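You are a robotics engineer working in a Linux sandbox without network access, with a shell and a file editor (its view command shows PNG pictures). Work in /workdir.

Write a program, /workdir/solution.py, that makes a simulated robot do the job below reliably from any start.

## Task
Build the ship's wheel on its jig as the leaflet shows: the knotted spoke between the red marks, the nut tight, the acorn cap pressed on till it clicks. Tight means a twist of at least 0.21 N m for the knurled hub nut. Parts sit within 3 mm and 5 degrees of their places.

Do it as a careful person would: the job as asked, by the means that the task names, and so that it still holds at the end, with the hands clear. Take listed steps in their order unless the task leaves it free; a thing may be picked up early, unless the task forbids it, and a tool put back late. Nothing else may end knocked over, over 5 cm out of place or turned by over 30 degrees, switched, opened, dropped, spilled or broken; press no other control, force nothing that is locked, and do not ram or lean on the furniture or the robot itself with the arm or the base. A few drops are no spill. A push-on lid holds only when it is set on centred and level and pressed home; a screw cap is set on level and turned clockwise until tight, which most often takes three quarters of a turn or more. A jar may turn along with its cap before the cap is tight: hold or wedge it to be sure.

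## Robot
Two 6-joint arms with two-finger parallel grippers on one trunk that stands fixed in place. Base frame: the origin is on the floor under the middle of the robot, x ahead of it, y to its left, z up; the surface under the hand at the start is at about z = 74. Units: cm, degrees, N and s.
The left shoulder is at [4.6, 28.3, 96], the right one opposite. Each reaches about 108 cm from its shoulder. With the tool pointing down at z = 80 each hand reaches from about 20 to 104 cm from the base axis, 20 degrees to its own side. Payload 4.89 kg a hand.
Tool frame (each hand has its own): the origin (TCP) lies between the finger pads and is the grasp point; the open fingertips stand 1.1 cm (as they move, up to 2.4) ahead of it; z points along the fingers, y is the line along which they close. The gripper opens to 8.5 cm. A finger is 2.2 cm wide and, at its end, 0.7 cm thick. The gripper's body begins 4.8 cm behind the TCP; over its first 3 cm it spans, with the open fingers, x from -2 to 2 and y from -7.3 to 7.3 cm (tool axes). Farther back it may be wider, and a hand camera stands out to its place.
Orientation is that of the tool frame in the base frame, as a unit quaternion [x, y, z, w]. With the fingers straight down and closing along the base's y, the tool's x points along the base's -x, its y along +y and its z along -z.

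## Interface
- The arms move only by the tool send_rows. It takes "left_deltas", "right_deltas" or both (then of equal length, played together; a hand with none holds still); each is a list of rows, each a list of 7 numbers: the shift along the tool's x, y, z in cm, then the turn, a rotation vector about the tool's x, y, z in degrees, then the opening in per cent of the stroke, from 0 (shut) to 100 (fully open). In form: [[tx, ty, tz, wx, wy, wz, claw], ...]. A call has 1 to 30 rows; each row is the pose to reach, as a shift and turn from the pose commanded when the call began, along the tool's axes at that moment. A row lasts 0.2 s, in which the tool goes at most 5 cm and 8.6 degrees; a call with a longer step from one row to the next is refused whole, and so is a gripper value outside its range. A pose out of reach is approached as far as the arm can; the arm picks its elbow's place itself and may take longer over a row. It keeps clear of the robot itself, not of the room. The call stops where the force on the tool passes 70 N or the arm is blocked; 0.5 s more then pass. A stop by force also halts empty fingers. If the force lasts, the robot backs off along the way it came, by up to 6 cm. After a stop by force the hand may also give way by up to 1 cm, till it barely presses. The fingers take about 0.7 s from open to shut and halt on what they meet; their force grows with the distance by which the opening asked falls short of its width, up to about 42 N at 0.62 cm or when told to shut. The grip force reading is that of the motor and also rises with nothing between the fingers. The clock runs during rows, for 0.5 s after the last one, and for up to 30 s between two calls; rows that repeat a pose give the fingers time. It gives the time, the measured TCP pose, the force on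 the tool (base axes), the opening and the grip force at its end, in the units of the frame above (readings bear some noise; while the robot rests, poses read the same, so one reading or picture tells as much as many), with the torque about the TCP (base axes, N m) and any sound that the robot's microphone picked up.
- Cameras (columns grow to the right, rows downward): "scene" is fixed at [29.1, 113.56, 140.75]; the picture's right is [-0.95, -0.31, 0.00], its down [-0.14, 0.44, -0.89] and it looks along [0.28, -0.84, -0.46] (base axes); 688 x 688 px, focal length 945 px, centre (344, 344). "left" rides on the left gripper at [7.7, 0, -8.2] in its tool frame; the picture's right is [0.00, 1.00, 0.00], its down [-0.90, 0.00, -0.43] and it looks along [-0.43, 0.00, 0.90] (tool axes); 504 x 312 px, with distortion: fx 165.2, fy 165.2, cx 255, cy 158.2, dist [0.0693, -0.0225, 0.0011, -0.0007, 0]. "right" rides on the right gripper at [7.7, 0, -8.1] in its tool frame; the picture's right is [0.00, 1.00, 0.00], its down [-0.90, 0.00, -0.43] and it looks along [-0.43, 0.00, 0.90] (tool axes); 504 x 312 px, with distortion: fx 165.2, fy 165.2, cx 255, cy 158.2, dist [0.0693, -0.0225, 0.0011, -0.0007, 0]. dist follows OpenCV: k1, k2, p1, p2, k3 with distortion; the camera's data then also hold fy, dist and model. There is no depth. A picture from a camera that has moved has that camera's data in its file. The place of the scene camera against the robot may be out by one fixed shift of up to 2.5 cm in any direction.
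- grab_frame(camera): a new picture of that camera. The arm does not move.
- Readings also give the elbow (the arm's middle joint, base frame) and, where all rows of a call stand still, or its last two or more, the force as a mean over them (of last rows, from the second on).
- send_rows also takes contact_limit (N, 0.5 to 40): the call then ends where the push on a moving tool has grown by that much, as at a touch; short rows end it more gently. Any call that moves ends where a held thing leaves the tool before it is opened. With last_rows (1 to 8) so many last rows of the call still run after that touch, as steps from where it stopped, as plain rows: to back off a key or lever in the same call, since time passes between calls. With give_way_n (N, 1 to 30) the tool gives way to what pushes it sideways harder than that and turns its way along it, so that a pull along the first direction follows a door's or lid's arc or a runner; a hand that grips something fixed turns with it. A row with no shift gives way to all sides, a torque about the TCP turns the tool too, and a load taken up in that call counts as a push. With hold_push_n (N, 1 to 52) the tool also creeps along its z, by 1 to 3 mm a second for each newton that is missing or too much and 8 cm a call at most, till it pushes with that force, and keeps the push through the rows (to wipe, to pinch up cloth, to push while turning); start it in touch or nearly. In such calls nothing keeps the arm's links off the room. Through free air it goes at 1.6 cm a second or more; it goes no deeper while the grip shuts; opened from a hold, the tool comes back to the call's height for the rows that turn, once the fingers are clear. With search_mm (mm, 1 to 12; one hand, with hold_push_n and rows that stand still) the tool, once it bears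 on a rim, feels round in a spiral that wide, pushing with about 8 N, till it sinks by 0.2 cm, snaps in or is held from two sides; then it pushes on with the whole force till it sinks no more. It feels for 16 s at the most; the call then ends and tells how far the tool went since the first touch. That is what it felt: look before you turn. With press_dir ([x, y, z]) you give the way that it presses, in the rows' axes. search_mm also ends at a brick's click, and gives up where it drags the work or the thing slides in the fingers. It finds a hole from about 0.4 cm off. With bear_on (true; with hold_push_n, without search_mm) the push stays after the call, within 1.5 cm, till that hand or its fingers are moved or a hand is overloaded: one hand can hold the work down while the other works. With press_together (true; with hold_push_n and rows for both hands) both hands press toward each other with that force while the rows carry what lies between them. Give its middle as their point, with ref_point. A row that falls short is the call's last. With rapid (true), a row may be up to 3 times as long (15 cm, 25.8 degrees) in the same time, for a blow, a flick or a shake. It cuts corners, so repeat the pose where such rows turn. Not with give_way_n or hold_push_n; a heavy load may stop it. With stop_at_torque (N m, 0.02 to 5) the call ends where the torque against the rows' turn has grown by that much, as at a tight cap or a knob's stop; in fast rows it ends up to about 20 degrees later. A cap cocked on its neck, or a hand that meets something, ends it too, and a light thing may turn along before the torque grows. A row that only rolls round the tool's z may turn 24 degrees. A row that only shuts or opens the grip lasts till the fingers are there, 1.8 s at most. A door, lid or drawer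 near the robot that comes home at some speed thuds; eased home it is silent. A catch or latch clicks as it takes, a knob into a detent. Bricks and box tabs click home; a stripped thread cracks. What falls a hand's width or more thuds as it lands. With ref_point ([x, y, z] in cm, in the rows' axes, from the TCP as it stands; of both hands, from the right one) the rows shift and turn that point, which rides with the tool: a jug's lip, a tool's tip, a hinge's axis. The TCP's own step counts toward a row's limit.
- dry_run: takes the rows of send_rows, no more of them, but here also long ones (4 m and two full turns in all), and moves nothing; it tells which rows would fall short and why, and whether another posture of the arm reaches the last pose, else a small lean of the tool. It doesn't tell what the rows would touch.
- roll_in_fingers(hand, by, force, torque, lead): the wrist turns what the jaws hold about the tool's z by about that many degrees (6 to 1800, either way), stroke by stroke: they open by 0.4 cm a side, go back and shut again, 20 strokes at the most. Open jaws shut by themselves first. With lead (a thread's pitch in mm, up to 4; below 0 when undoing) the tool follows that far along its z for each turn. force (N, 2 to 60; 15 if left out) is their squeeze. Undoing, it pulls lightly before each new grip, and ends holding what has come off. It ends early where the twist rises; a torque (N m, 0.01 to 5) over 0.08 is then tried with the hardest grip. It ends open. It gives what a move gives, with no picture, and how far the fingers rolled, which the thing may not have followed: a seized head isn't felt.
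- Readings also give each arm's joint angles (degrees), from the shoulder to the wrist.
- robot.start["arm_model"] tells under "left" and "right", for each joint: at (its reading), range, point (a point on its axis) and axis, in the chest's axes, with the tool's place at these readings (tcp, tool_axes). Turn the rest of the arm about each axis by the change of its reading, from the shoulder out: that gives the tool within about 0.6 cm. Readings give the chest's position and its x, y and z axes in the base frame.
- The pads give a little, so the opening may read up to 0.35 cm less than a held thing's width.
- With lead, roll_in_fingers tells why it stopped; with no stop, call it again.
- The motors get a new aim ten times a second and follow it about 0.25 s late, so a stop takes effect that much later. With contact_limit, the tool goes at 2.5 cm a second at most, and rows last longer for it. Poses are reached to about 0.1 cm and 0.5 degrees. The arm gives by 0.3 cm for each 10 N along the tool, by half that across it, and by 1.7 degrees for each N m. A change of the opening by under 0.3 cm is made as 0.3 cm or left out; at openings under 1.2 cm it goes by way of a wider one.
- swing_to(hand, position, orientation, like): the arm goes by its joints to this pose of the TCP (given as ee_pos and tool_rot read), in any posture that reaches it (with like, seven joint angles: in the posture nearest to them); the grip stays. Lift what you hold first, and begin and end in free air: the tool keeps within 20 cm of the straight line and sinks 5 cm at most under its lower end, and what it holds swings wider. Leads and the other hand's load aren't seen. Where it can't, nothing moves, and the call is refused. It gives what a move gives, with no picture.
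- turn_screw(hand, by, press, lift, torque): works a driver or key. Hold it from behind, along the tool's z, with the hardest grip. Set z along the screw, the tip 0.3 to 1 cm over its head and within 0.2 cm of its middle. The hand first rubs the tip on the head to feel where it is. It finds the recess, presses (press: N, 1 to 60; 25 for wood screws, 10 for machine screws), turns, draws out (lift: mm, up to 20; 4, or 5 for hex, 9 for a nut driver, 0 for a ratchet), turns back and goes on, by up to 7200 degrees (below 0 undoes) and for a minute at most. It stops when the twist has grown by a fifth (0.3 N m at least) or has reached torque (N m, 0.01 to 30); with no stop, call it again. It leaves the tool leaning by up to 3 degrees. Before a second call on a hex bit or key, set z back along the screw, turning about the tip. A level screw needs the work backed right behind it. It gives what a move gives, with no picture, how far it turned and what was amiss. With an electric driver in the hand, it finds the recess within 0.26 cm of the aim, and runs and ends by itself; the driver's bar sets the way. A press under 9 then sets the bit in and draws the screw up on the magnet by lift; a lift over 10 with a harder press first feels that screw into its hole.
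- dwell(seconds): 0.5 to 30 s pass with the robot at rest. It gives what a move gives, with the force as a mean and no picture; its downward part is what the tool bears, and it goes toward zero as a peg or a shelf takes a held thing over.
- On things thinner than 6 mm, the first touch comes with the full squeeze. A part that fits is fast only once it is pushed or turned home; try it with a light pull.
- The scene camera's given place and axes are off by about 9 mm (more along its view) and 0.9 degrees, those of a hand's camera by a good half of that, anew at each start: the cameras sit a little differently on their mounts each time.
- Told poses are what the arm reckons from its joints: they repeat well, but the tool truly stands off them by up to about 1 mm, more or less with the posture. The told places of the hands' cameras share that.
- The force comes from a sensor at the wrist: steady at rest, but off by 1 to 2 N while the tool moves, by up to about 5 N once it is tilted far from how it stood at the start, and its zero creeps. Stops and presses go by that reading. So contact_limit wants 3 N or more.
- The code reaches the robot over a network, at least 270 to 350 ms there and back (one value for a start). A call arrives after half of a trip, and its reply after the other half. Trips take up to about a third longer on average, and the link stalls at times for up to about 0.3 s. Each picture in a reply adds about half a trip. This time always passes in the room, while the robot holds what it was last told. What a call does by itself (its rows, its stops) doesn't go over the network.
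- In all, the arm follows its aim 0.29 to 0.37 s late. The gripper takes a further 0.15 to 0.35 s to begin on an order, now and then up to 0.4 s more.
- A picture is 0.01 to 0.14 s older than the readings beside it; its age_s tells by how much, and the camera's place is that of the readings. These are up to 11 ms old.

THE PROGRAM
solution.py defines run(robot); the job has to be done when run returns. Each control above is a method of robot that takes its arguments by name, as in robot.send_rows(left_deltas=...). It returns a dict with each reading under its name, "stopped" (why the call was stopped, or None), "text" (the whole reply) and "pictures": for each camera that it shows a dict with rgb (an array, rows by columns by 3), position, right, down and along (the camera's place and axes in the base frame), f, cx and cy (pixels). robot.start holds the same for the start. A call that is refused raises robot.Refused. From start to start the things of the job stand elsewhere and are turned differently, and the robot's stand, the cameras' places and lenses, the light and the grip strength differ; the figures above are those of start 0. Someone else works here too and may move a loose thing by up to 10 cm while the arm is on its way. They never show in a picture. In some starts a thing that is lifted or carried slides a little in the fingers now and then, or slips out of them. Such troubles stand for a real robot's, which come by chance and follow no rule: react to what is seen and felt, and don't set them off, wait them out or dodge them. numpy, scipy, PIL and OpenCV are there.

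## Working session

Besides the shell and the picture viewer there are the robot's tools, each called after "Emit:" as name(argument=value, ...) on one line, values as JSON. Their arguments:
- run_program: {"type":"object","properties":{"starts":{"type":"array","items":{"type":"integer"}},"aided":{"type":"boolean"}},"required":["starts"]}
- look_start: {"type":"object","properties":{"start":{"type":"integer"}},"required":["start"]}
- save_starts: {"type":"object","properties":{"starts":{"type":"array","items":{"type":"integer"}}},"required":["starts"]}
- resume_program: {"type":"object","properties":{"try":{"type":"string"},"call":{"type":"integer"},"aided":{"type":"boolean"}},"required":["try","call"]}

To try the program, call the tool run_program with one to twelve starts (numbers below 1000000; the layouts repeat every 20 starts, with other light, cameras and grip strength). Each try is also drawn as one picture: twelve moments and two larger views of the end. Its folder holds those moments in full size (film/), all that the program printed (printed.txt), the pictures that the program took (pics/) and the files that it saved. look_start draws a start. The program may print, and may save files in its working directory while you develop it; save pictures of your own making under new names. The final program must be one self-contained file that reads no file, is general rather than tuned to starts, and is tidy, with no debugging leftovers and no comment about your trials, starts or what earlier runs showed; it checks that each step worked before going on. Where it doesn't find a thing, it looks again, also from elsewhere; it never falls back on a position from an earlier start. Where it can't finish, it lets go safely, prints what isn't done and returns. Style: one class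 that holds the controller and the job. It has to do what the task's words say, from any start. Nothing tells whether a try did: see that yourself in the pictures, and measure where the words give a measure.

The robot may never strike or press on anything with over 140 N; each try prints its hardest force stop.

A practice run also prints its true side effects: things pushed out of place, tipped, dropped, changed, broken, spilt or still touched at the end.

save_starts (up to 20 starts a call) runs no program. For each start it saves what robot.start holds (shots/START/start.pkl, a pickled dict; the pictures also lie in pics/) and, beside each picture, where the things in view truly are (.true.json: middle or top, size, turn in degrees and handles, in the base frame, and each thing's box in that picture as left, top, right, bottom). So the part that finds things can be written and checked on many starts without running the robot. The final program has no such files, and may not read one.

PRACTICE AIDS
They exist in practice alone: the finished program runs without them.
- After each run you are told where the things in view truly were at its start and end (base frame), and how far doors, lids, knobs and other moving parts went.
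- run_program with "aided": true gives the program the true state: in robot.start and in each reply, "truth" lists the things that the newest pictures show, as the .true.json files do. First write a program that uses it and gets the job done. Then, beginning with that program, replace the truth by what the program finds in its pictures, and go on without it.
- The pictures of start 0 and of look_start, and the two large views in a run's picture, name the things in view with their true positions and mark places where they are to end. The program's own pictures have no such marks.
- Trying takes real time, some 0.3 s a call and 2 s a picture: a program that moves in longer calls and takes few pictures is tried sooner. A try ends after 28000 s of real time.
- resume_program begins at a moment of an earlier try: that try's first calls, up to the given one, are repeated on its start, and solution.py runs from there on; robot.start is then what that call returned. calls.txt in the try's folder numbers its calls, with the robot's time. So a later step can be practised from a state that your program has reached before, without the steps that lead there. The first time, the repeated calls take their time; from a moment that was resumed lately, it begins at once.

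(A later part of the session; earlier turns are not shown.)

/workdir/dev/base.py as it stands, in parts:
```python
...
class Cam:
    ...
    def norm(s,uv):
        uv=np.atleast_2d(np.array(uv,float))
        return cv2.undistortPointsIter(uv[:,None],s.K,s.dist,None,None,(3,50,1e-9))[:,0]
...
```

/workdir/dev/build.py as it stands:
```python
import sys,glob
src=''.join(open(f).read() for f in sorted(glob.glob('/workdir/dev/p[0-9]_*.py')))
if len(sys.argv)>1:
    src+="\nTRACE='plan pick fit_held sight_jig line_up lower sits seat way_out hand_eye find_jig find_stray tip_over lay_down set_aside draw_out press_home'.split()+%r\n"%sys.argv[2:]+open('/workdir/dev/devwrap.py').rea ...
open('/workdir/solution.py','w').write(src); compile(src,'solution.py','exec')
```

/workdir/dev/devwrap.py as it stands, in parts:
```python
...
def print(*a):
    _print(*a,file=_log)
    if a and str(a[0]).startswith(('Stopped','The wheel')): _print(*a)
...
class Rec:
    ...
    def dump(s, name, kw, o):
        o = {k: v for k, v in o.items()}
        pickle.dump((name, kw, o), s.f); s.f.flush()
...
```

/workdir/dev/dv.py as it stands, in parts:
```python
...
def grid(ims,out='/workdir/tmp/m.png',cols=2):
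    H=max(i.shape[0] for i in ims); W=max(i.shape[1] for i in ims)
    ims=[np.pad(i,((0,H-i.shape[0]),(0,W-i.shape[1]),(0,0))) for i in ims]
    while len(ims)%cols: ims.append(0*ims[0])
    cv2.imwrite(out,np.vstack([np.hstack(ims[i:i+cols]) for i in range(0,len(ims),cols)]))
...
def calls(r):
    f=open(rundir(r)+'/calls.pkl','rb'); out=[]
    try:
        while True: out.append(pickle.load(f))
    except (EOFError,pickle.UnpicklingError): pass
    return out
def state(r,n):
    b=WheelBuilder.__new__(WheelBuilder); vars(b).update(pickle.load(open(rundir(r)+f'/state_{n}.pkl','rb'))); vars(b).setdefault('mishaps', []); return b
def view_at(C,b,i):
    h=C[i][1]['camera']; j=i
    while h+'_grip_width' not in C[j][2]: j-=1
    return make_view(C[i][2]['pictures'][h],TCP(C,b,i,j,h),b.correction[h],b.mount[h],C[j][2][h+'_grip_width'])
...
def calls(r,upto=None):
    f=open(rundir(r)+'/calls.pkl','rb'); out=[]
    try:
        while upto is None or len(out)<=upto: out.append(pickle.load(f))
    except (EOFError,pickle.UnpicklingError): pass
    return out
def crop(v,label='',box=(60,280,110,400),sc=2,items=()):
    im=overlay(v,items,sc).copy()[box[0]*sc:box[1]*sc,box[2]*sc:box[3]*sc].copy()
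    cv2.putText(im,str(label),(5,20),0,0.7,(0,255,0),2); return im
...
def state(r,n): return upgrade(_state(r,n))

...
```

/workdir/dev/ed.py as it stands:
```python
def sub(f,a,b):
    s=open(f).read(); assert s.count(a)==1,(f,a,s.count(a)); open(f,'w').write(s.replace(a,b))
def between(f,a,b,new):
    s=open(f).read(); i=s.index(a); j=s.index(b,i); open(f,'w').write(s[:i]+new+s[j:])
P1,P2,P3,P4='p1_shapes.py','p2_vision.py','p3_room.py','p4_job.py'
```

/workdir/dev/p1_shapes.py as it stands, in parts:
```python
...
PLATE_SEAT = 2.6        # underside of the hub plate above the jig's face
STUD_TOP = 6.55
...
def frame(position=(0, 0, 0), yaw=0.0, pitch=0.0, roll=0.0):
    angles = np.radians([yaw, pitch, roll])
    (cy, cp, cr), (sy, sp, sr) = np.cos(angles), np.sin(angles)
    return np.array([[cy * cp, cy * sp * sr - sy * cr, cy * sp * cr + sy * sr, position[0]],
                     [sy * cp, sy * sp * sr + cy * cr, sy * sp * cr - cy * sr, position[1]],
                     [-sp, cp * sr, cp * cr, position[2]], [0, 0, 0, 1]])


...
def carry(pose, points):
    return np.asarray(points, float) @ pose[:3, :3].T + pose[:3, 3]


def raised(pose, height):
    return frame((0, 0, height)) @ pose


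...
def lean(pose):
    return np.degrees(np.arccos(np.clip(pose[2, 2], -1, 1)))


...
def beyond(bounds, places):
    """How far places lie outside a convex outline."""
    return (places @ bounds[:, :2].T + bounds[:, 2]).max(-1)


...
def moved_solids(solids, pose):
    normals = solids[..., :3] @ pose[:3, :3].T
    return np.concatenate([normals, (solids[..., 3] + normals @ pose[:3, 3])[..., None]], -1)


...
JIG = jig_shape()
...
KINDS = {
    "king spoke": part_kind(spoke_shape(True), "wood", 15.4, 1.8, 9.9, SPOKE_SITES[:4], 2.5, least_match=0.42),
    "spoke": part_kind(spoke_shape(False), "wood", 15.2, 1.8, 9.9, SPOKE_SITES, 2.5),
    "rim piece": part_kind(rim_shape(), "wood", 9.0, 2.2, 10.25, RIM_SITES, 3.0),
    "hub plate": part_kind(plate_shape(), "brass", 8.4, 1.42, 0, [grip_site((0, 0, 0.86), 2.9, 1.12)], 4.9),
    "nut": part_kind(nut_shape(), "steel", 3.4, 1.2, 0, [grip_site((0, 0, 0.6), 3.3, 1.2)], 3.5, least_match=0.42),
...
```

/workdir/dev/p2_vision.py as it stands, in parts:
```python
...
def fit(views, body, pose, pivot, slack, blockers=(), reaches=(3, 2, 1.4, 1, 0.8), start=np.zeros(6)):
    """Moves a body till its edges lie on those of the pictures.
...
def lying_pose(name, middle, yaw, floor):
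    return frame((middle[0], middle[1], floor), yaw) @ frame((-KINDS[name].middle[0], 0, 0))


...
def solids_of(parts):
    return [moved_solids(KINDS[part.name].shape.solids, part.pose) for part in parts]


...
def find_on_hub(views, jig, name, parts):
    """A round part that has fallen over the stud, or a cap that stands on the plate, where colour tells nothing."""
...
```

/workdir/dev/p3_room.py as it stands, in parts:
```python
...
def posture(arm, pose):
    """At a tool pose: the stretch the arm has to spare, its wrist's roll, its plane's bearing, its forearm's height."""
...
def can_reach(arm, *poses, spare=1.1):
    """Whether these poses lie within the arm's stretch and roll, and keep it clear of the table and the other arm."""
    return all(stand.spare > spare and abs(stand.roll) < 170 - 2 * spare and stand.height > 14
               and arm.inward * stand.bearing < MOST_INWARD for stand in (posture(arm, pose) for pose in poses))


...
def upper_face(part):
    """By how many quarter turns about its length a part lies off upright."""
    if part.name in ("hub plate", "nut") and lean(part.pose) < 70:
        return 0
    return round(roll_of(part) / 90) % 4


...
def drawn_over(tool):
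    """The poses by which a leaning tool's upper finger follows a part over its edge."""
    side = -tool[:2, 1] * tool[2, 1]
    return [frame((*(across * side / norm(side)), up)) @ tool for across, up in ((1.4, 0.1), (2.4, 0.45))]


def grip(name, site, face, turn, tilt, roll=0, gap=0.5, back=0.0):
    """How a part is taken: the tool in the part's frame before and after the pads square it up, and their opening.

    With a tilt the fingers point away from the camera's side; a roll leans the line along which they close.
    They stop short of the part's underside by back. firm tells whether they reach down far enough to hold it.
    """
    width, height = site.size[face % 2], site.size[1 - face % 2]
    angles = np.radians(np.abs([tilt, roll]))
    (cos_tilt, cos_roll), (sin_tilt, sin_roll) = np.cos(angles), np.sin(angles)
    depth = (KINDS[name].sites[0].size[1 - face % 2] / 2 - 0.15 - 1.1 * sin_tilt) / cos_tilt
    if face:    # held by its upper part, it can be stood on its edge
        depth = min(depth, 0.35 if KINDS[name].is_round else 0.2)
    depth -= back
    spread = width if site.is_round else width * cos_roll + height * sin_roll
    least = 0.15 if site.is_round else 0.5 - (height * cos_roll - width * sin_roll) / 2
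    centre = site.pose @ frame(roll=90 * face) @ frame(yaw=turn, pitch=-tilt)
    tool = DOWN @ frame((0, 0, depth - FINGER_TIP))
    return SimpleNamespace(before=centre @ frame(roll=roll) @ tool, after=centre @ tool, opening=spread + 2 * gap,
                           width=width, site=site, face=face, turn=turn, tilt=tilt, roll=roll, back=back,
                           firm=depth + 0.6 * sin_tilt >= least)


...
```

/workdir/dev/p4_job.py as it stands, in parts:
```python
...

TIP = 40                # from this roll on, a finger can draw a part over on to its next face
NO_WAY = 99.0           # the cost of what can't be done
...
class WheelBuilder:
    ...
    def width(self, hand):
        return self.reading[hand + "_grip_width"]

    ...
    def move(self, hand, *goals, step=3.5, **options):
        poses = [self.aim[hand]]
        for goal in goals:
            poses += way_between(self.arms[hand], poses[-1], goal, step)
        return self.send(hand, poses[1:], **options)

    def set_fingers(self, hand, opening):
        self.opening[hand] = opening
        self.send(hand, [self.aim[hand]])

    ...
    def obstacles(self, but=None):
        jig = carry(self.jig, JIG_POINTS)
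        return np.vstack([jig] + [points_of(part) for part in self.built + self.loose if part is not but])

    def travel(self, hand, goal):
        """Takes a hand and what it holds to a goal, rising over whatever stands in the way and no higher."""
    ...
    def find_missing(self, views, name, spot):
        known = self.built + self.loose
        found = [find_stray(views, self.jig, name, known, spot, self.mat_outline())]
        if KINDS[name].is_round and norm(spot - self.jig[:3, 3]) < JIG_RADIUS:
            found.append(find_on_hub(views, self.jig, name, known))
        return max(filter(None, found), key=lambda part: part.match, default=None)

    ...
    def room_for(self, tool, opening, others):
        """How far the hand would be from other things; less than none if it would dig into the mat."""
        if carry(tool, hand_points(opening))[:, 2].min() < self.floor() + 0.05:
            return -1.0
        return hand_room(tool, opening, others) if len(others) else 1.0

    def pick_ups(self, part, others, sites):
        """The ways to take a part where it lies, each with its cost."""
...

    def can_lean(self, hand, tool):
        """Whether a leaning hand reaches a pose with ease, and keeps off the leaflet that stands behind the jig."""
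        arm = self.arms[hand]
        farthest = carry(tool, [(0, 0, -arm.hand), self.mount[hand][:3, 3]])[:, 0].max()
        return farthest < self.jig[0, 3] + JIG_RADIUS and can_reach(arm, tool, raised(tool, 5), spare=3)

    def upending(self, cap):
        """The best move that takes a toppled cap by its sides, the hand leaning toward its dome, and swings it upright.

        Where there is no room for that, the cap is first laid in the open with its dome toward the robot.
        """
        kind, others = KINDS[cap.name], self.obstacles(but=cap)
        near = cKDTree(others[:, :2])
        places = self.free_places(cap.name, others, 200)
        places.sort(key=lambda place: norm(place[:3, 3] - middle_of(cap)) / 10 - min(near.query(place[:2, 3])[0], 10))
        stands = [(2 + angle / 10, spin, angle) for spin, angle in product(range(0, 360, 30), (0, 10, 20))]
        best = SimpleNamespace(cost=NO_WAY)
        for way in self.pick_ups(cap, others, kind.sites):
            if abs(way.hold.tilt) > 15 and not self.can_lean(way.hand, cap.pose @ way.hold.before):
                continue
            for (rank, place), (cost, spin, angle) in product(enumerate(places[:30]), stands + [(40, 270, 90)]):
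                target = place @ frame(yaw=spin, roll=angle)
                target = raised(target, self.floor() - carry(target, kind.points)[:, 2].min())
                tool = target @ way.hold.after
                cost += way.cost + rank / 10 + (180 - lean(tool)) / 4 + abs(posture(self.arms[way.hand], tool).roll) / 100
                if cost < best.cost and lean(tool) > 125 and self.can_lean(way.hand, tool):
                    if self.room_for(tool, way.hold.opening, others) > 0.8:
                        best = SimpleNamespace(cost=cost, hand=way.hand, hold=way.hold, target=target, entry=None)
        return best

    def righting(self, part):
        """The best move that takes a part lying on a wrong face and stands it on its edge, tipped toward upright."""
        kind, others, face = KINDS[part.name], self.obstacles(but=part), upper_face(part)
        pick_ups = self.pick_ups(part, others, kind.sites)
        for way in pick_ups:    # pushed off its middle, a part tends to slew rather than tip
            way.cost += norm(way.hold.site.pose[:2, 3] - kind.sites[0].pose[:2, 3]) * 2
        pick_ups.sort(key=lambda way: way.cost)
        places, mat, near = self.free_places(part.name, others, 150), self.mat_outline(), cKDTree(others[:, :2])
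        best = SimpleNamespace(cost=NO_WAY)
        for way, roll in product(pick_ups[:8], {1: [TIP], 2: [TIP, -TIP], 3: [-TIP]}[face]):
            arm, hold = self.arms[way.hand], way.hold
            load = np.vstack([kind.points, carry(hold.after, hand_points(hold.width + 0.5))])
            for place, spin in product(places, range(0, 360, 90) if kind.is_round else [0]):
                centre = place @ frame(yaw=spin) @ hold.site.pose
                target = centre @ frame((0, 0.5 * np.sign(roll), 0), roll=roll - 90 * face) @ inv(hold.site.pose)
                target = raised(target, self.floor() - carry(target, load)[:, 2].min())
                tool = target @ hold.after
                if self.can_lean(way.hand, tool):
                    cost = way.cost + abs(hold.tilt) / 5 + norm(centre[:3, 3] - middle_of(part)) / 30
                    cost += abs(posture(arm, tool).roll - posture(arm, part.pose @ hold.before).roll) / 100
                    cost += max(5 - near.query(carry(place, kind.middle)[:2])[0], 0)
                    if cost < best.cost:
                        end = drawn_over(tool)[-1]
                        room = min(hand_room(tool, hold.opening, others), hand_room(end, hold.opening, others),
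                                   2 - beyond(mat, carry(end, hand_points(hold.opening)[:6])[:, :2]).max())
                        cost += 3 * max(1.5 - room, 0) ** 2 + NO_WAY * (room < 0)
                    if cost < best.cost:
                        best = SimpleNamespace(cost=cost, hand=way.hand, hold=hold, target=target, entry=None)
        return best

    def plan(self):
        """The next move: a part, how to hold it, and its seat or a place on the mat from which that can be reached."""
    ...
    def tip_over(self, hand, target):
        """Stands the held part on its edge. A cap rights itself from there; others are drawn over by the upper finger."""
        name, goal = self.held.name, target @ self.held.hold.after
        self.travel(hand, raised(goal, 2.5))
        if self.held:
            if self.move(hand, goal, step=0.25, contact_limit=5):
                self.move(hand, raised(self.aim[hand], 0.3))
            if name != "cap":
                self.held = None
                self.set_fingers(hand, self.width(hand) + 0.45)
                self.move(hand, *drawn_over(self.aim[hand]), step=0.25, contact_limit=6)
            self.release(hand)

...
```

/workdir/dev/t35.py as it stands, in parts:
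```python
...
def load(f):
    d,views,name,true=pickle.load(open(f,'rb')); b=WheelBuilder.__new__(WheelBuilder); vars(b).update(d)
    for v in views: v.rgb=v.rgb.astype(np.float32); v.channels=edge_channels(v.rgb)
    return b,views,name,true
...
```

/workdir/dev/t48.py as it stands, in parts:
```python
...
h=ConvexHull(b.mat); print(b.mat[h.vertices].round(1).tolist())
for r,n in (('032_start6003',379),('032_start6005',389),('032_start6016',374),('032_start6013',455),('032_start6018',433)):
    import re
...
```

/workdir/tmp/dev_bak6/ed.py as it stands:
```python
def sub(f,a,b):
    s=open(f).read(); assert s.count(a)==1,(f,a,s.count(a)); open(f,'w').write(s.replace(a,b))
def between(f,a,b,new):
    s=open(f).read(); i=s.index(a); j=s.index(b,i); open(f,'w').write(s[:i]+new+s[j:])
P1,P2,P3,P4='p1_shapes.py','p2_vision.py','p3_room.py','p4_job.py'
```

```bash
cd /workdir/dev; cat > /tmp/e.py <<'E'
from ed import *
sub(P4,"TIP = 40                # from this roll on, a finger can draw a part over on to its next face",
       "TIP = 47                # at this roll a part balances on its edge")
sub(P3,"0.35 if KINDS[name].is_round else 0.2)","0.35 if KINDS[name].is_round else -0.15)")
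sub(P4,'''        """Stands the held part on its edge. A cap rights itself from there; others are drawn over by the upper finger."""
        name, goal = self.held.name, target @ self.held.hold.after
        self.travel(hand, raised(goal, 2.5))
        if self.held:
            if self.move(hand, goal, step=0.25, contact_limit=5):
                self.move(hand, raised(self.aim[hand], 0.3))
            if name != "cap":
                self.held = None
                self.set_fingers(hand, self.width(hand) + 0.45)
                self.move(hand, *drawn_over(self.aim[hand]), step=0.25, contact_limit=6)
''','''        """Stands the held part on its edge. A cap then rights itself; others are drawn over by the upper finger."""
        name, goal = self.held.name, target @ self.held.hold.after
        self.travel(hand, raised(goal, 2.5))
        if self.held:
            self.move(hand, raised(goal, -0.7), step=0.16, contact_limit=4)
            if name != "cap":
                self.held = None
                self.set_fingers(hand, self.width(hand) + 0.35)
                self.move(hand, *drawn_over(self.aim[hand]), step=0.25, contact_limit=12)
''')
sub(P4,'''                    cost += max(5 - near.query(carry(place, kind.middle)[:2])[0], 0)
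''','''                    cost += max(5 - near.query(carry(place, kind.middle)[:2])[0], 0)
                    cost += max(3 + beyond(mat, carry(target, kind.middle)[:2]), 0)
''')
E
PYTHONPATH=. python3 /tmp/e.py; cat t42.py; cat > t49.py <<'E'
from dv import *
for r,n,p in (('032_start6013',455,None),('032_start6018',433,None)):
    C=calls(r); b=state(r,n); idx=[i for i in range(n+1,len(C)) if C[i][0]=='grab_frame'][:5]
    import dv; dv.OLD=True
    views=[view_at(C,b,i) for i in idx]
    cap=b.find_missing(views,'cap',np.r_[b.last_seen[:2],b.jig[2,3]]); b.loose.append(cap)
    print(r,cap.pose[:3,3],'axis',cap.pose[:3,2],upper_face(cap))
    others=b.obstacles(but=cap)
    for u in b.pick_ups(cap,others,KINDS['cap'].sites):
        h=u.hold; print('  ',u.hand,h.turn,h.tilt,h.roll,h.back,round(u.cost,1),b.can_lean(u.hand,cap.pose@h.before))
    for hand,turn,tilt in product(['left'],(90,270),(0,15,-15,30,-30)):
        h=grip('cap',KINDS['cap'].sites[0],upper_face(cap),turn,tilt); T=cap.pose@h.before; s=posture(b.arms[hand],T)
        print('     ',turn,tilt,'spare %.1f roll %.0f h %.0f'%(s.spare,s.roll,s.height),'room %.2f'%b.room_for(T,h.opening,others),h.firm)
    pickle.dump(cap,open(f'/workdir/tmp/cap_{r}.pkl','wb'))
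E
python3 t49.py
```

```text
from t9 import *
rng=np.random.default_rng(int(sys.argv[1]))
for k in range(int(sys.argv[2])):
    s=int(rng.choice([0,1,3,5,7,9,10,13,14,16,17,18])); b=world(s)
    while b.open_seats[0][1]!='cap':
        e=b.open_seats.pop(0); p=next(q for q in b.loose if q.name==e[1]); b.loose=without(b.loose,p); p.pose=b.jig@e[2]; b.built.append(p)
    cap=b.loose[0]; T=cKDTree(b.obstacles(but=cap))
    while True:
        r=np.array([rng.uniform(-15,15),rng.uniform(-28,28),0]); m=b.jig[:3,3]+r; m[2]=76.08 if norm(r)>14.5 else 77.48
        if T.query(m)[0]>(1.3 if norm(r)>14.5 else .8) and not 12.6<norm(r)<14.5 and cKDTree(np.vstack([points_of(p) for p in b.built])[:,:2]).query(m[:2])[0]>1.0 and norm(r)>5: break
    yaw=rng.uniform(0,360); cap.pose=frame(m,yaw,roll=90)@frame(-KINDS['cap'].middle); out=[]; t0=time.time()
    try:
        for _ in range(5):
            mv=b.plan(); h=mv.hold; tl=mv.target@h.after
            out.append(f"{'SEAT' if mv.entry else 'up' if h.face else 'relay'} {mv.hand[0]} c{mv.cost:.0f} t{h.tilt} r{h.roll:.0f} b{h.back}"+(f" ->lean{lean(mv.target):.0f} tool{180-lean(tl):.0f} at{(mv.target[:2,3]-b.jig[:2,3]).round()}" if not mv.entry else ''))
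            if mv.entry: break
            cap.pose=mv.target if lean(mv.target)>45 else lying_pose('cap',mv.target[:3,3],0,75.2)
    except Stuck: out.append('STUCK')
    print(s,r[:2].round(),f'{yaw:.0f}',' | '.join(out),f'{time.time()-t0:.0f}s',flush=True)
032_start6013 [94.66 22.22 75.92] axis [0.3  0.95 0.  ] 3
   left 90 22 5 0.45 12.3 False
   left 90 30 5 0.45 10.5 False
   left 270 -22 -5 0.45 12.1 False
   left 270 -30 -5 0.45 10.4 False
      90 0 spare 1.5 roll 104 h 28 room -0.57 True
      90 15 spare 0.5 roll 109 h 28 room -0.38 True
      90 -15 spare 2.0 roll 100 h 27 room -0.90 True
      90 30 spare -0.9 roll 115 h 27 room -1.00 True
      90 -30 spare 2.1 roll 97 h 24 room -1.00 True
      270 0 spare 1.5 roll -76 h 28 room -0.57 True
      270 15 spare 2.0 roll -80 h 27 room -0.90 True
      270 -15 spare 0.5 roll -71 h 28 room -0.38 True
      270 30 spare 2.1 roll -83 h 24 room -1.00 True
      270 -30 spare -0.9 roll -65 h 27 room -1.00 True
032_start6018 [94.15 19.72 75.97] axis [1.   0.02 0.  ] 3
   left 270 0 -10 0.2 6.0 False
   left 270 8 0 0 3.2 True
   left 270 15 0 0.7 6.8 True
      90 0 spare 0.4 roll 173 h 28 room 0.85 True
      90 15 spare -6.7 roll 174 h 30 room 1.53 True
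      90 -15 spare 6.9 roll 173 h 25 room 0.02 True
      90 30 spare -13.9 roll 175 h 30 room -1.00 True
      90 -30 spare 12.1 roll 173 h 20 room -1.00 True
      270 0 spare 0.4 roll -7 h 28 room 0.85 True
      270 15 spare 6.9 roll -7 h 25 room 0.02 True
      270 -15 spare -6.7 roll -6 h 30 room 1.53 True
      270 30 spare 12.1 roll -7 h 20 room -1.00 True
      270 -30 spare -13.9 roll -5 h 30 room -1.00 True
```

```bash
cd /workdir/dev; cat > /tmp/e.py <<'E'
from ed import *
sub(P4,'''    def can_lean(self, hand, tool):
        """Whether a leaning hand reaches a pose with ease, and keeps off the leaflet that stands behind the jig."""''',
'''    def can_lean(self, hand, tool, spare=3.0):
        """Whether a leaning hand reaches a pose with ease, and keeps off the leaflet that stands behind the jig."""''')
sub(P4,"can_reach(arm, tool, raised(tool, 5), spare=3)","can_reach(arm, tool, raised(tool, 5), spare=spare)")
sub(P4,'''        stands = [(2 + angle / 10, spin, angle) for spin, angle in product(range(0, 360, 30), (0, 10, 20))]
''','''        stands = [(2 + angle / 10, spin, angle) for spin, angle in product(range(0, 360, 30), (0, 10, 20))]
        stands += [(40 + abs(off) / 5, 270 + off, 90) for off in range(-90, 91, 30)]
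''')
sub(P4,"not self.can_lean(way.hand, cap.pose @ way.hold.before):","not self.can_lean(way.hand, cap.pose @ way.hold.before, 0.5):")
sub(P4,"product(enumerate(places[:30]), stands + [(40, 270, 90)]):","product(enumerate(places[:30]), stands):")
sub(P4,'''                cost += way.cost + rank / 10 + (180 - lean(tool)) / 4 + abs(posture(self.arms[way.hand], tool).roll) / 100
''','''                cost += way.cost + rank / 10 + (180 - lean(tool)) / 4
                cost += abs(posture(self.arms[way.hand], tool).roll) / 100
''')
E
PYTHONPATH=. python3 /tmp/e.py; cat > t49.py <<'E'
from dv import *
for r,n in (('032_start6013',455),('032_start6018',433)):
    b=state(r,n); cap=pickle.load(open(f'/workdir/tmp/cap_{r}.pkl','rb')); b.loose.append(cap); out=[]
    try:
        for _ in range(5):
            t=time.time(); mv=b.plan(); h=mv.hold; tl=mv.target@h.after
            out.append(f"{'SEAT' if mv.entry else 'up' if h.face else 'relay'} {mv.hand[0]} c{mv.cost:.0f} t{h.tilt} r{h.roll:.0f} b{h.back}"+(f" ->lean{lean(mv.target):.0f} tool{180-lean(tl):.0f} at{(mv.target[:2,3]-b.jig[:2,3]).round()} {time.time()-t:.0f}s" if not mv.entry else ''))
            if mv.entry: break
            cap.pose=mv.target if lean(mv.target)>45 else lying_pose('cap',mv.target[:3,3],0,75.2)
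    except Stuck: out.append('STUCK')
    print(r,' | '.join(out))
E
python3 t49.py; python3 t42.py 1 12 > /tmp/a0 & python3 t42.py 2 12 > /tmp/a1; wait; cat /tmp/a0 /tmp/a1 | cut -c1-200
```

```text
032_start6013 up l c24 t-30 r-5 b0.45 ->lean20 tool40 at[ 9. 24.] 1s | SEAT l c2 t0 r0 b0
032_start6018 up l c54 t0 r-10 b0.2 ->lean90 tool0 at[ 8. 24.] 1s | up l c18 t-38 r0 b0 ->lean20 tool32 at[ 9. 24.] 2s | SEAT l c2 t0 r0 b0
9 [ 14. -20.] 342 up r c18 t-38 r0 b0 ->lean20 tool32 at[ 12. -24.] | relay r c6 t0 r0 b0 ->lean0 tool0 at[ -9. -16.] | SEAT l c2 t0 r0 b0 31s
10 [  1. -26.] 271 up r c18 t38 r0 b0 ->lean20 tool32 at[  4. -27.] | SEAT r c2 t0 r0 b0 2s
17 [-5. 16.] 109 up l c25 t15 r0 b0.7 ->lean20 tool55 at[-10.  22.] | SEAT r c4 t0 r5 b0 3s
10 [ -1. -20.] 145 up r c22 t15 r0 b0 ->lean20 tool55 at[ -4. -27.] | SEAT r c2 t0 r0 b0 4s
17 [-7. 14.] 101 up l c50 t0 r0 b0.45 ->lean90 tool0 at[-10.  22.] | up l c17 t38 r0 b0 ->lean20 tool32 at[-12.  22.] | SEAT r c2 t0 r0 b0 6s
3 [-0. 27.] 346 up l c17 t-38 r0 b0 ->lean20 tool32 at[-3. 27.] | SEAT l c1 t0 r0 b0 3s
1 [-10.  26.] 186 up l c17 t38 r0 b0 ->lean20 tool32 at[-10.  26.] | SEAT l c1 t0 r0 b0 4s
14 [ 13. -26.] 190 up r c21 t-38 r-5 b0.2 ->lean20 tool32 at[ 12. -26.] | SEAT r c4 t0 r5 b0 3s
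17 [-13.   8.] 307 up l c25 t38 r0 b0.7 ->lean20 tool32 at[-12.  22.] | SEAT r c2 t0 r0 b0 3s
9 [-11.  18.] 246 up l c17 t38 r0 b0 ->lean20 tool32 at[-10.  22.] | SEAT l c1 t0 r0 b0 3s
16 [-9. 17.] 69 up l c18 t-30 r0 b0 ->lean20 tool40 at[-10.  22.] | SEAT l c1 t0 r0 b0 3s
16 [-13.  20.] 310 up l c17 t38 r0 b0 ->lean20 tool32 at[-10.  22.] | SEAT l c1 t0 r0 b0 3s
17 [-6. 18.] 33 up l c22 t22 r0 b0.2 ->lean20 tool48 at[-12.  22.] | SEAT r c2 t0 r0 b0 4s
5 [ -9. -25.] 99 up r c17 t-38 r0 b0 ->lean20 tool32 at[-10. -26.] | SEAT r c1 t0 r0 b0 3s
3 [  2. -20.] 156 up r c50 t-15 r0 b0.45 ->lean90 tool15 at[  8. -27.] | up r c18 t38 r0 b0 ->lean20 tool32 at[  4. -30.] | SEAT r c1 t0 r0 b0 4s
13 [ 4. 26.] 246 up l c18 t-38 r0 b0 ->lean20 tool32 at[ 3. 28.] | SEAT l c2 t0 r0 b0 3s
7 [ 0. 22.] 279 up l c18 t38 r0 b0 ->lean20 tool32 at[-4. 27.] | SEAT l c1 t0 r0 b0 3s
7 [-5. 24.] 170 up l c18 t-38 r0 b0 ->lean20 tool32 at[-8. 26.] | SEAT l c1 t0 r0 b0 3s
10 [-12. -22.] 73 up r c17 t-38 r0 b0 ->lean20 tool32 at[-12. -22.] | SEAT r c1 t0 r0 b0 4s
14 [ 3. 20.] 158 up l c18 t-38 r0 b0 ->lean20 tool32 at[ 9. 24.] | relay l c7 t8 r0 b0 ->lean0 tool8 at[-4. 20.] | SEAT r c2 t0 r0 b0 42s
9 [ 3. 18.] 179 up l c18 t-38 r0 b0 ->lean20 tool32 at[10. 22.] | SEAT l c2 t0 r0 b0 3s
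17 [-12. -26.] 253 up r c17 t38 r0 b0 ->lean20 tool32 at[-12. -26.] | SEAT r c1 t0 r0 b0 3s
10 [12. 19.] 139 up l c24 t15 r5 b0 ->lean20 tool55 at[12. 22.] | SEAT l c2 t0 r0 b0 3s
9 [14.  5.] 276 up l c51 t0 r-10 b0 ->lean90 tool0 at[12. 22.] | up l c18 t38 r0 b0 ->lean20 tool32 at[10. 22.] | SEAT l c2 t0 r0 b0 3s
```

```bash
cd /workdir/runs/032_start6014; awk '/^STATE 507/,/^STATE 611/' log.txt | grep -v 'grab_frame' | grep -E "STATE|stray|plan|pick|contact_limit|n=1 " | cut -c1-210 | head -48
```

```text
STATE 507 open 1
  #508 send_rows l n=1  [95.23, 6.57, 88.39] F [-0.2, 0.7, -0.8] M [-0.1, -0.06, -0.02] w 8.51 0.2 q7 14.0 t 1337.8  
find_stray(cap) -> {name=cap pose=[97.09 5.64 76.01 y4.2 l90.0] match=0.67 count=38} 3s
plan() -> {cost=53.91 hand=left hold={opening=3.35 site=0.0/-0 face=3 turn=90 tilt=-8 roll=-15 back=0.45} target=[88.64 19.99 76.11 y-90.0 l90.0] entry=None part={name=cap pose=[97.09 5.64 76.01 y4.2 l90.0] mat
  #520 send_rows l n=1  [95.79, 4.98, 80.74] F [-0.7, 0.3, -1.0] M [-0.07, -0.12, 0.03] w 3.31 0.2 q7 109.6 t 1357.4  
  #521 send_rows l n=7 {'contact_limit': 8} [96.38, 4.73, 78.37] F [-0.6, 0.1, -0.8] M [-0.05, -0.09, 0.02] w 3.31 0.0 q7 109.6 t 1359.7  
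  #522 send_rows l n=1  [96.39, 4.74, 78.4] F [-0.6, 0.2, -0.4] M [-0.04, -0.13, 0.03] w 1.77 33.4 q7 109.6 t 1361.5  
  #523 send_rows l n=6 {'contact_limit': 14} [96.38, 4.76, 81.39] F [-0.5, 0.3, -1.9] M [-0.07, -0.11, 0.01] w 1.77 34.6 q7 109.6 t 1363.7  
pick(left) -> True 19s
  #525 send_rows l n=10 {'contact_limit': 5} [87.84, 19.97, 78.55] F [-0.2, -0.7, -0.9] M [0.09, -0.01, 0.0] w 1.77 34.1 q7 5.5 t 1370.7  
  #526 send_rows l n=1  [87.84, 19.97, 78.55] F [-0.3, -0.7, -0.8] M [0.09, -0.02, 0.0] w 2.76 0.0 q7 5.5 t 1372.2  
STATE 528 open 1
find_stray(cap) -> {name=cap pose=[88.76 20.17 75.32 y-89.7 l52.6] match=0.68 count=38} 3s
plan() -> {cost=18.27 hand=left hold={opening=2.95 site=0.0/-0 face=3 turn=90 tilt=38 roll=0 back=0} target=[85.64 21.49 75.48 y-30.0 l20.0] entry=None part={name=cap pose=[88.76 20.17 75.32 y-89.7 l52.6] match
  #541 send_rows l n=1  [87.85, 20.26, 80.77] F [-0.2, -1.2, -0.1] M [0.16, -0.03, 0.01] w 2.99 0.0 q7 6.4 t 1394.1  
  #542 send_rows l n=7 {'contact_limit': 8} [87.84, 20.24, 78.31] F [-0.1, -0.5, -0.4] M [0.06, -0.01, 0.0] w 2.99 0.0 q7 6.4 t 1396.5  
  #543 send_rows l n=1  [87.84, 20.24, 78.3] F [-0.4, -0.8, -0.5] M [0.07, -0.04, 0.0] w 1.77 33.2 q7 5.9 t 1398.2  
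  #544 send_rows l n=6 {'contact_limit': 14} [87.83, 20.21, 81.34] F [-0.7, -0.5, -1.9] M [0.06, -0.09, -0.01] w 1.77 33.8 q7 5.9 t 1400.4  
pick(left) -> True 17s
  #546 send_rows l n=10 {'contact_limit': 5} [86.11, 22.16, 78.58] F [-0.6, -1.6, -0.1] M [0.21, -0.08, -0.02] w 1.77 34.1 q7 52.7 t 1407.0  
  #547 send_rows l n=1  [86.11, 22.16, 78.6] F [-0.6, -1.7, 0.2] M [0.21, -0.09, -0.01] w 2.71 0.1 q7 52.7 t 1408.5  
STATE 549 open 1
find_stray(cap) -> {name=cap pose=[86.53 20.35 75.87 y-46.7 l90.0] match=0.62 count=40} 15s
plan() -> {cost=19.76 hand=left hold={opening=2.95 site=0.0/-0 face=3 turn=270 tilt=-38 roll=0 back=0.45} target=[87.14 19.99 75.48 y90.0 l20.0] entry=None part={name=cap pose=[86.53 20.35 75.87 y-46.7 l90.0] m
  #561 send_rows l n=1  [82.84, 16.92, 80.8] F [-0.2, 0.9, 0.3] M [-0.09, -0.02, -0.06] w 2.97 0.1 q7 -125.1 t 1448.9  
  #563 send_rows l n=1  [83.18, 17.25, 79.94] F [-0.6, 0.6, 0.0] M [-0.05, -0.08, -0.07] w 2.97 0.1 q7 -125.4 t 1450.5  
  #564 send_rows l n=7 {'contact_limit': 8} [84.25, 18.37, 78.05] F [-0.1, 0.8, -0.2] M [-0.04, -0.05, -0.06] w 2.97 0.2 q7 -126.5 t 1452.8  
  #565 send_rows l n=1  [84.24, 18.27, 78.19] F [-1.4, -0.3, 3.2] M [-0.03, -0.11, -0.08] w 0.0 24.4 q7 -126.5 t 1454.7  
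  #566 send_rows l n=1  [84.22, 18.22, 78.11] F [-1.2, -0.5, 2.6] M [-0.01, -0.13, -0.08] w 0.99 0.5 q7 -126.5 t 1456.2  
pick(left) -> False 38s
STATE 568 open 1
find_stray(cap) -> {name=cap pose=[87.60 20.81 75.77 y-43.3 l90.0] match=0.68 count=37} 4s
plan() -> {cost=19.77 hand=left hold={opening=2.95 site=0.0/-0 face=3 turn=270 tilt=-38 roll=0 back=0.45} target=[87.14 19.99 75.48 y90.0 l20.0] entry=None part={name=cap pose=[87.60 20.81 75.77 y-43.3 l90.0] m
  #581 send_rows l n=1  [84.15, 17.15, 80.74] F [-0.3, 1.3, 0.4] M [-0.15, -0.03, -0.1] w 2.92 0.1 q7 -121.2 t 1487.4  
  #583 send_rows l n=1  [84.41, 17.58, 79.85] F [-0.5, 0.6, 0.1] M [-0.06, -0.08, -0.06] w 2.92 0.0 q7 -121.5 t 1489.0  
  #584 send_rows l n=7 {'contact_limit': 8} [85.41, 18.73, 77.95] F [-0.7, 0.1, 0.5] M [-0.03, -0.08, -0.05] w 2.92 0.1 q7 -122.7 t 1491.4  
  #585 send_rows l n=1  [85.41, 18.48, 78.41] F [-0.8, 0.4, 2.3] M [-0.15, -0.02, -0.09] w 0.21 8.0 q7 -123.3 t 1493.2  
  #586 send_rows l n=1  [85.47, 18.72, 77.91] F [-0.1, 0.8, 0.4] M [-0.1, -0.01, -0.07] w 1.2 0.1 q7 -123.3 t 1494.7  
pick(left) -> False 26s
STATE 588 open 1
find_stray(cap) -> {name=cap pose=[88.95 22.03 75.88 y-8.5 l90.0] match=0.66 count=40} 3s
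plan() -> {cost=18.68 hand=left hold={opening=2.95 site=0.0/-0 face=3 turn=270 tilt=-38 roll=0 back=0.20} target=[88.64 19.99 75.48 y90.0 l20.0] entry=None part={name=cap pose=[88.95 22.03 75.88 y-8.5 l90.0] ma
  #602 send_rows l n=1  [88.19, 17.89, 79.8] F [-0.2, -0.2, 0.5] M [0.0, -0.05, -0.03] w 2.99 0.3 q7 -78.7 t 1527.8  
  #603 send_rows l n=7 {'contact_limit': 8} [88.43, 19.43, 77.86] F [-0.4, 0.1, 0.5] M [-0.04, -0.07, -0.04] w 2.99 0.0 q7 -80.6 t 1530.2  
  #604 send_rows l n=1  [88.43, 19.4, 77.87] F [-0.5, 0.0, 0.7] M [-0.04, -0.06, -0.04] w 1.79 33.3 q7 -80.6 t 1531.7  
  #605 send_rows l n=6 {'contact_limit': 14} [88.46, 19.38, 80.84] F [-0.3, 0.8, 0.2] M [-0.1, -0.06, -0.05] w 1.79 33.7 q7 -80.6 t 1533.8  
pick(left) -> True 19s
  #608 send_rows l n=11 {'contact_limit': 5} [87.69, 20.01, 78.66] F [-0.1, 0.8, -0.7] M [-0.1, -0.04, -0.04] w 1.79 33.8 q7 6.2 t 1543.6  
```

```bash
cd /workdir/dev; cat > t50.py <<'E'
import dv
from dv import *
dv.OLD=True
r='032_start6001'; C=calls(r); b=state(r,368); idx=[i for i in range(369,len(C)) if C[i][0]=='grab_frame'][:5]
views=[view_at(C,b,i) for i in idx]
grid([crop(v,i,box=(30,230,130,380),sc=2) for v,i in zip(views[:4],idx)])
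E
python3 t50.py; sed -n '/^def find_on_hub/,/^def /p;/^def stray_guesses/,/^def /p' p2_vision.py
```

```text
def stray_guesses(name, cells, merit, dice, upright):
    """Poses in which a part fills the likeliest room, found by climbing from many random ones."""
    kind = KINDS[name]
    body = dice.permutation(kind.telltale)[:80] - kind.middle

    def scores(turns, places, points=body):
        leaning = upright * np.maximum(0.8 - turns[..., 2, 2], 0)
        return merit[voxel_of(cells, points @ turns.swapaxes(-1, -2) + places[..., None, :])].mean(-1) - leaning

    odds = np.maximum(merit.ravel(), 1e-4).astype(float)
    turns = Rotation.random(80000, random_state=dice).as_matrix()
    if name != "cap":
        turns = turns[turns[:, 2, 2] > 0.6 if kind.is_round else np.abs(turns[:, 2] @ kind.sites[0].pose[:3, 0]) < 0.75]
    places = dice.choice(cells.reshape(-1, 3), len(turns), p=odds / odds.sum())
    places -= np.einsum("nij,nj->ni", turns, dice.choice(body, len(turns)))
    best = np.argsort(-scores(turns, places, body[:20]))[:500]
    turns, places = turns[best], places[best]
    for size in np.geomspace(0.7, 0.1, 12):
        steps = size * dice.normal(size=(len(turns), 20, 6)) * (np.arange(20) > 0)[:, None]
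        twists = Rotation.from_rotvec(min(3 / kind.length, 0.6) * steps[..., 3:].reshape(-1, 3)).as_matrix()
        turns, places = turns[:, None] @ twists.reshape(-1, 20, 3, 3), places[:, None] + 0.6 * steps[..., :3]
        best = np.arange(len(turns)), scores(turns, places).argmax(1)
        turns, places = turns[best], places[best]
    guesses, score = [], scores(turns, places)
    for i in np.argsort(-score):
        pose = np.vstack([np.c_[turns[i], places[i] - turns[i] @ kind.middle], (0, 0, 0, 1)])
        if score[i] > 0.04 and len(guesses) < 70 and all(apart(name, pose, other) > 0.7 for other in guesses):
            guesses.append(pose)
    return guesses


def variations(name, dice):
def find_on_hub(views, jig, name, parts):
    """A round part that has fallen over the stud, or a cap that stands on the plate, where colour tells nothing."""
    kind, seat = KINDS[name], next(seats[0] for other, seats in STEPS if other == name)
    poses = [raised(seat, height) for height in (0, 0.4, 0.8)]
    if name == "cap":
        poses += [frame(polar(r, a, PLATE_SEAT + 0.2)) for r, a in product((2.6, 3.2, 3.8), range(0, 360, 10))]
    blockers = [moved_solids(JIG.solids, jig)] + solids_of(parts)
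    fits = [fit(views, kind.shape, jig @ pose, jig @ pose, (0.3, 0.3, 0.1, 1, 1, 1e-3), blockers) for pose in poses]
    best = max(fits, key=lambda found: found.match * (found.count > 25))
    return new_part(name, best) if best.match > 0.42 else None


def at_rest(name, pose, floor):
```

View /workdir/tmp/m.png

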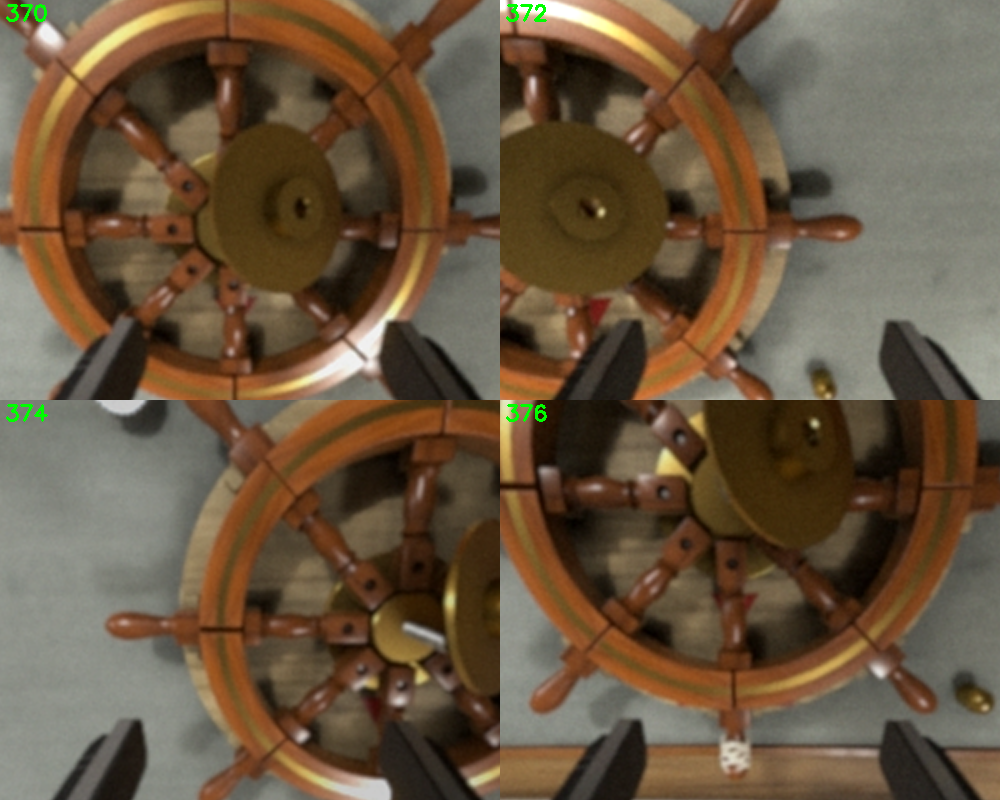

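```bash
cd /workdir/dev; grep -n "^STUD_TOP\|^PLATE_SEAT\|STUD_TOP =\|PLATE_SEAT =" p1_shapes.py; sed -n '/^def frame/,/^def /p' p1_shapes.py; cat > /tmp/e.py <<'E'
from ed import *
sub(P2,'''    """A round part that has fallen over the stud, or a cap that stands on the plate, where colour tells nothing."""''',
'''    """A round part that has fallen over or against the stud, or on to the plate, where colour tells nothing."""''')
sub(P2,'''    blockers = [moved_solids(JIG.solids, jig)] + solids_of(parts)
    fits = [fit(views, kind.shape, jig @ pose, jig @ pose, (0.3, 0.3, 0.1, 1, 1, 1e-3), blockers) for pose in poses]
    best = max(fits, key=lambda found: found.match * (found.count > 25))
''','''    blockers = [moved_solids(JIG.solids, jig)] + solids_of(parts)
    fits = [fit(views, kind.shape, jig @ pose, jig @ pose, (0.3, 0.3, 0.1, 1, 1, 1e-3), blockers) for pose in poses]
    for turn, slope in product(range(0, 360, 15), (30, 35, 41, 48) if name == "hub plate" else ()):
        past_stud = (STUD_TOP - PLATE_SEAT) / np.sin(np.radians(slope)) - kind.length / 2
        pose = jig @ frame((0, 0, STUD_TOP), turn, pitch=slope) @ frame((past_stud, 0, 0))
        fits.append(fit(views, kind.shape, pose, pose, (1, 1, 1, 10, 10, 1e-3), blockers, (4, 3, 2, 1.4, 1, 0.8)))
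    best = max(fits, key=lambda found: found.match * (found.count > 25))
''')
E
PYTHONPATH=. python3 /tmp/e.py; cat >> t50.py <<'E'
t=time.time(); p=find_on_hub(views,b.jig,'hub plate',b.built+b.loose); print(KINDS['hub plate'].length,p and (p.pose[:3,3],lean(p.pose),p.match,p.count),time.time()-t)
if p:
    grid([crop(v,i,box=(30,230,130,380),sc=2,items=[(KINDS['hub plate'].shape,p.pose,(0,255,0))]) for v,i in zip(views[:2],idx)])
    b.loose.append(p); m=b.plan(); print(m.cost,m.hand,m.hold.tilt,m.hold.roll,m.hold.turn,bool(m.entry))
# no plate there: a false find?
r='032_start6013'; C=calls(r,399); b=state(r,386)
v=[view_at(C,b,i) for i in range(370,399) if C[i][0]=='grab_frame' and norm(C[i][2]['pictures'][C[i][1]['camera']]['position'][:2]-b.jig[:2,3])<15]
print(len(v), find_on_hub(v[-2:],b.jig,'hub plate',b.built+[q for q in b.loose if q.name!='hub plate']))
E
python3 t50.py
```

```text
24:PLATE_SEAT = 2.6        # underside of the hub plate above the jig's face
25:STUD_TOP = 6.55
def frame(position=(0, 0, 0), yaw=0.0, pitch=0.0, roll=0.0):
    angles = np.radians([yaw, pitch, roll])
    (cy, cp, cr), (sy, sp, sr) = np.cos(angles), np.sin(angles)
    return np.array([[cy * cp, cy * sp * sr - sy * cr, cy * sp * cr + sy * sr, position[0]],
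                     [sy * cp, sy * sp * sr + cy * cr, sy * sp * cr - cy * sr, position[1]],
                     [-sp, cp * sr, cp * cr, position[2]], [0, 0, 0, 1]])


def from_twist(twist):
8.4 (array([69.22, -7.25, 81.01]), np.float64(38.25420305797244), 0.43897558529248293, 132) 13.330005884170532
1.5408591099808735 right 0 0 270 TrueTraceback (most recent call last):
  File "/workdir/dev/t50.py", line 14, in <module>
    print(len(v), find_on_hub(v[-2:],b.jig,'hub plate',b.built+[q for q in b.loose if q.name!='hub plate']))
                  ~~~~~~~~~~~^^^^^^^^^^^^^^^^^^^^^^^^^^^^^^^^^^^^^^^^^^^^^^^^^^^^^^^^^^^^^^^^^^^^^^^^^^^^^^
  File "/workdir/dev/p2_vision.py", line 595, in find_on_hub
    fits = [fit(views, kind.shape, jig @ pose, jig @ pose, (0.3, 0.3, 0.1, 1, 1, 1e-3), blockers) for pose in poses]
            ~~~^^^^^^^^^^^^^^^^^^^^^^^^^^^^^^^^^^^^^^^^^^^^^^^^^^^^^^^^^^^^^^^^^^^^^^^^^^^^^^^^^^
  File "/workdir/dev/p2_vision.py", line 154, in fit
    rows = np.vstack(seen)
    return _nx.concatenate(arrs, 0, dtype=dtype, casting=casting)
           ~~~~~~~~~~~~~~~^^^^^^^^^^^^^^^^^^^^^^^^^^^^^^^^^^^^^^^
ValueError: need at least one array to concatenate
```

```bash
cd /workdir/dev; cat > t51.py <<'E'
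import dv
from dv import *
dv.OLD=True
src=open('p2_vision.py').read(); i=src.index('def find_on_hub'); exec(src[i:src.index('def at_rest')].replace('> 0.42','> 0'),vars(dv))
for r,n in (('032_start6019',299),('032_start6003',270),('032_start6013',303),('032_start6019',337),('032_start6014',420)):
    C=calls(r,n+14); b=state(r,n); idx=[i for i in range(n+1,len(C)) if C[i][0]=='grab_frame'][:5]
    p=dv.find_on_hub([view_at(C,b,i) for i in idx],b.jig,'hub plate',b.built+[q for q in b.loose if q.name!='hub plate'])
    print(r,n,b.open_seats[0][1],round(p.match,2),p.count,round(lean(p.pose)),(p.pose[:3,3]-b.jig[:3,3]))
E
python3 t51.py; python3 build.py efull.py; cat efull.py; awk 'length>120' p[1-4]_*.py
```

```text
032_start6019 299 rim piece 0.27 101 46 [ 1.2  -0.66  5.38]
032_start6003 270 rim piece 0.31 101 40 [ 1.   -0.85  5.35]
032_start6013 303 rim piece 0.29 93 40 [ 0.94 -0.77  5.45]
032_start6019 337 hub plate 0.26 109 43 [1.54 0.21 5.01]
032_start6014 420 hub plate 0.64 135 36 [-1.71  3.    4.24]
def run(robot):
    make(robot).build()
```

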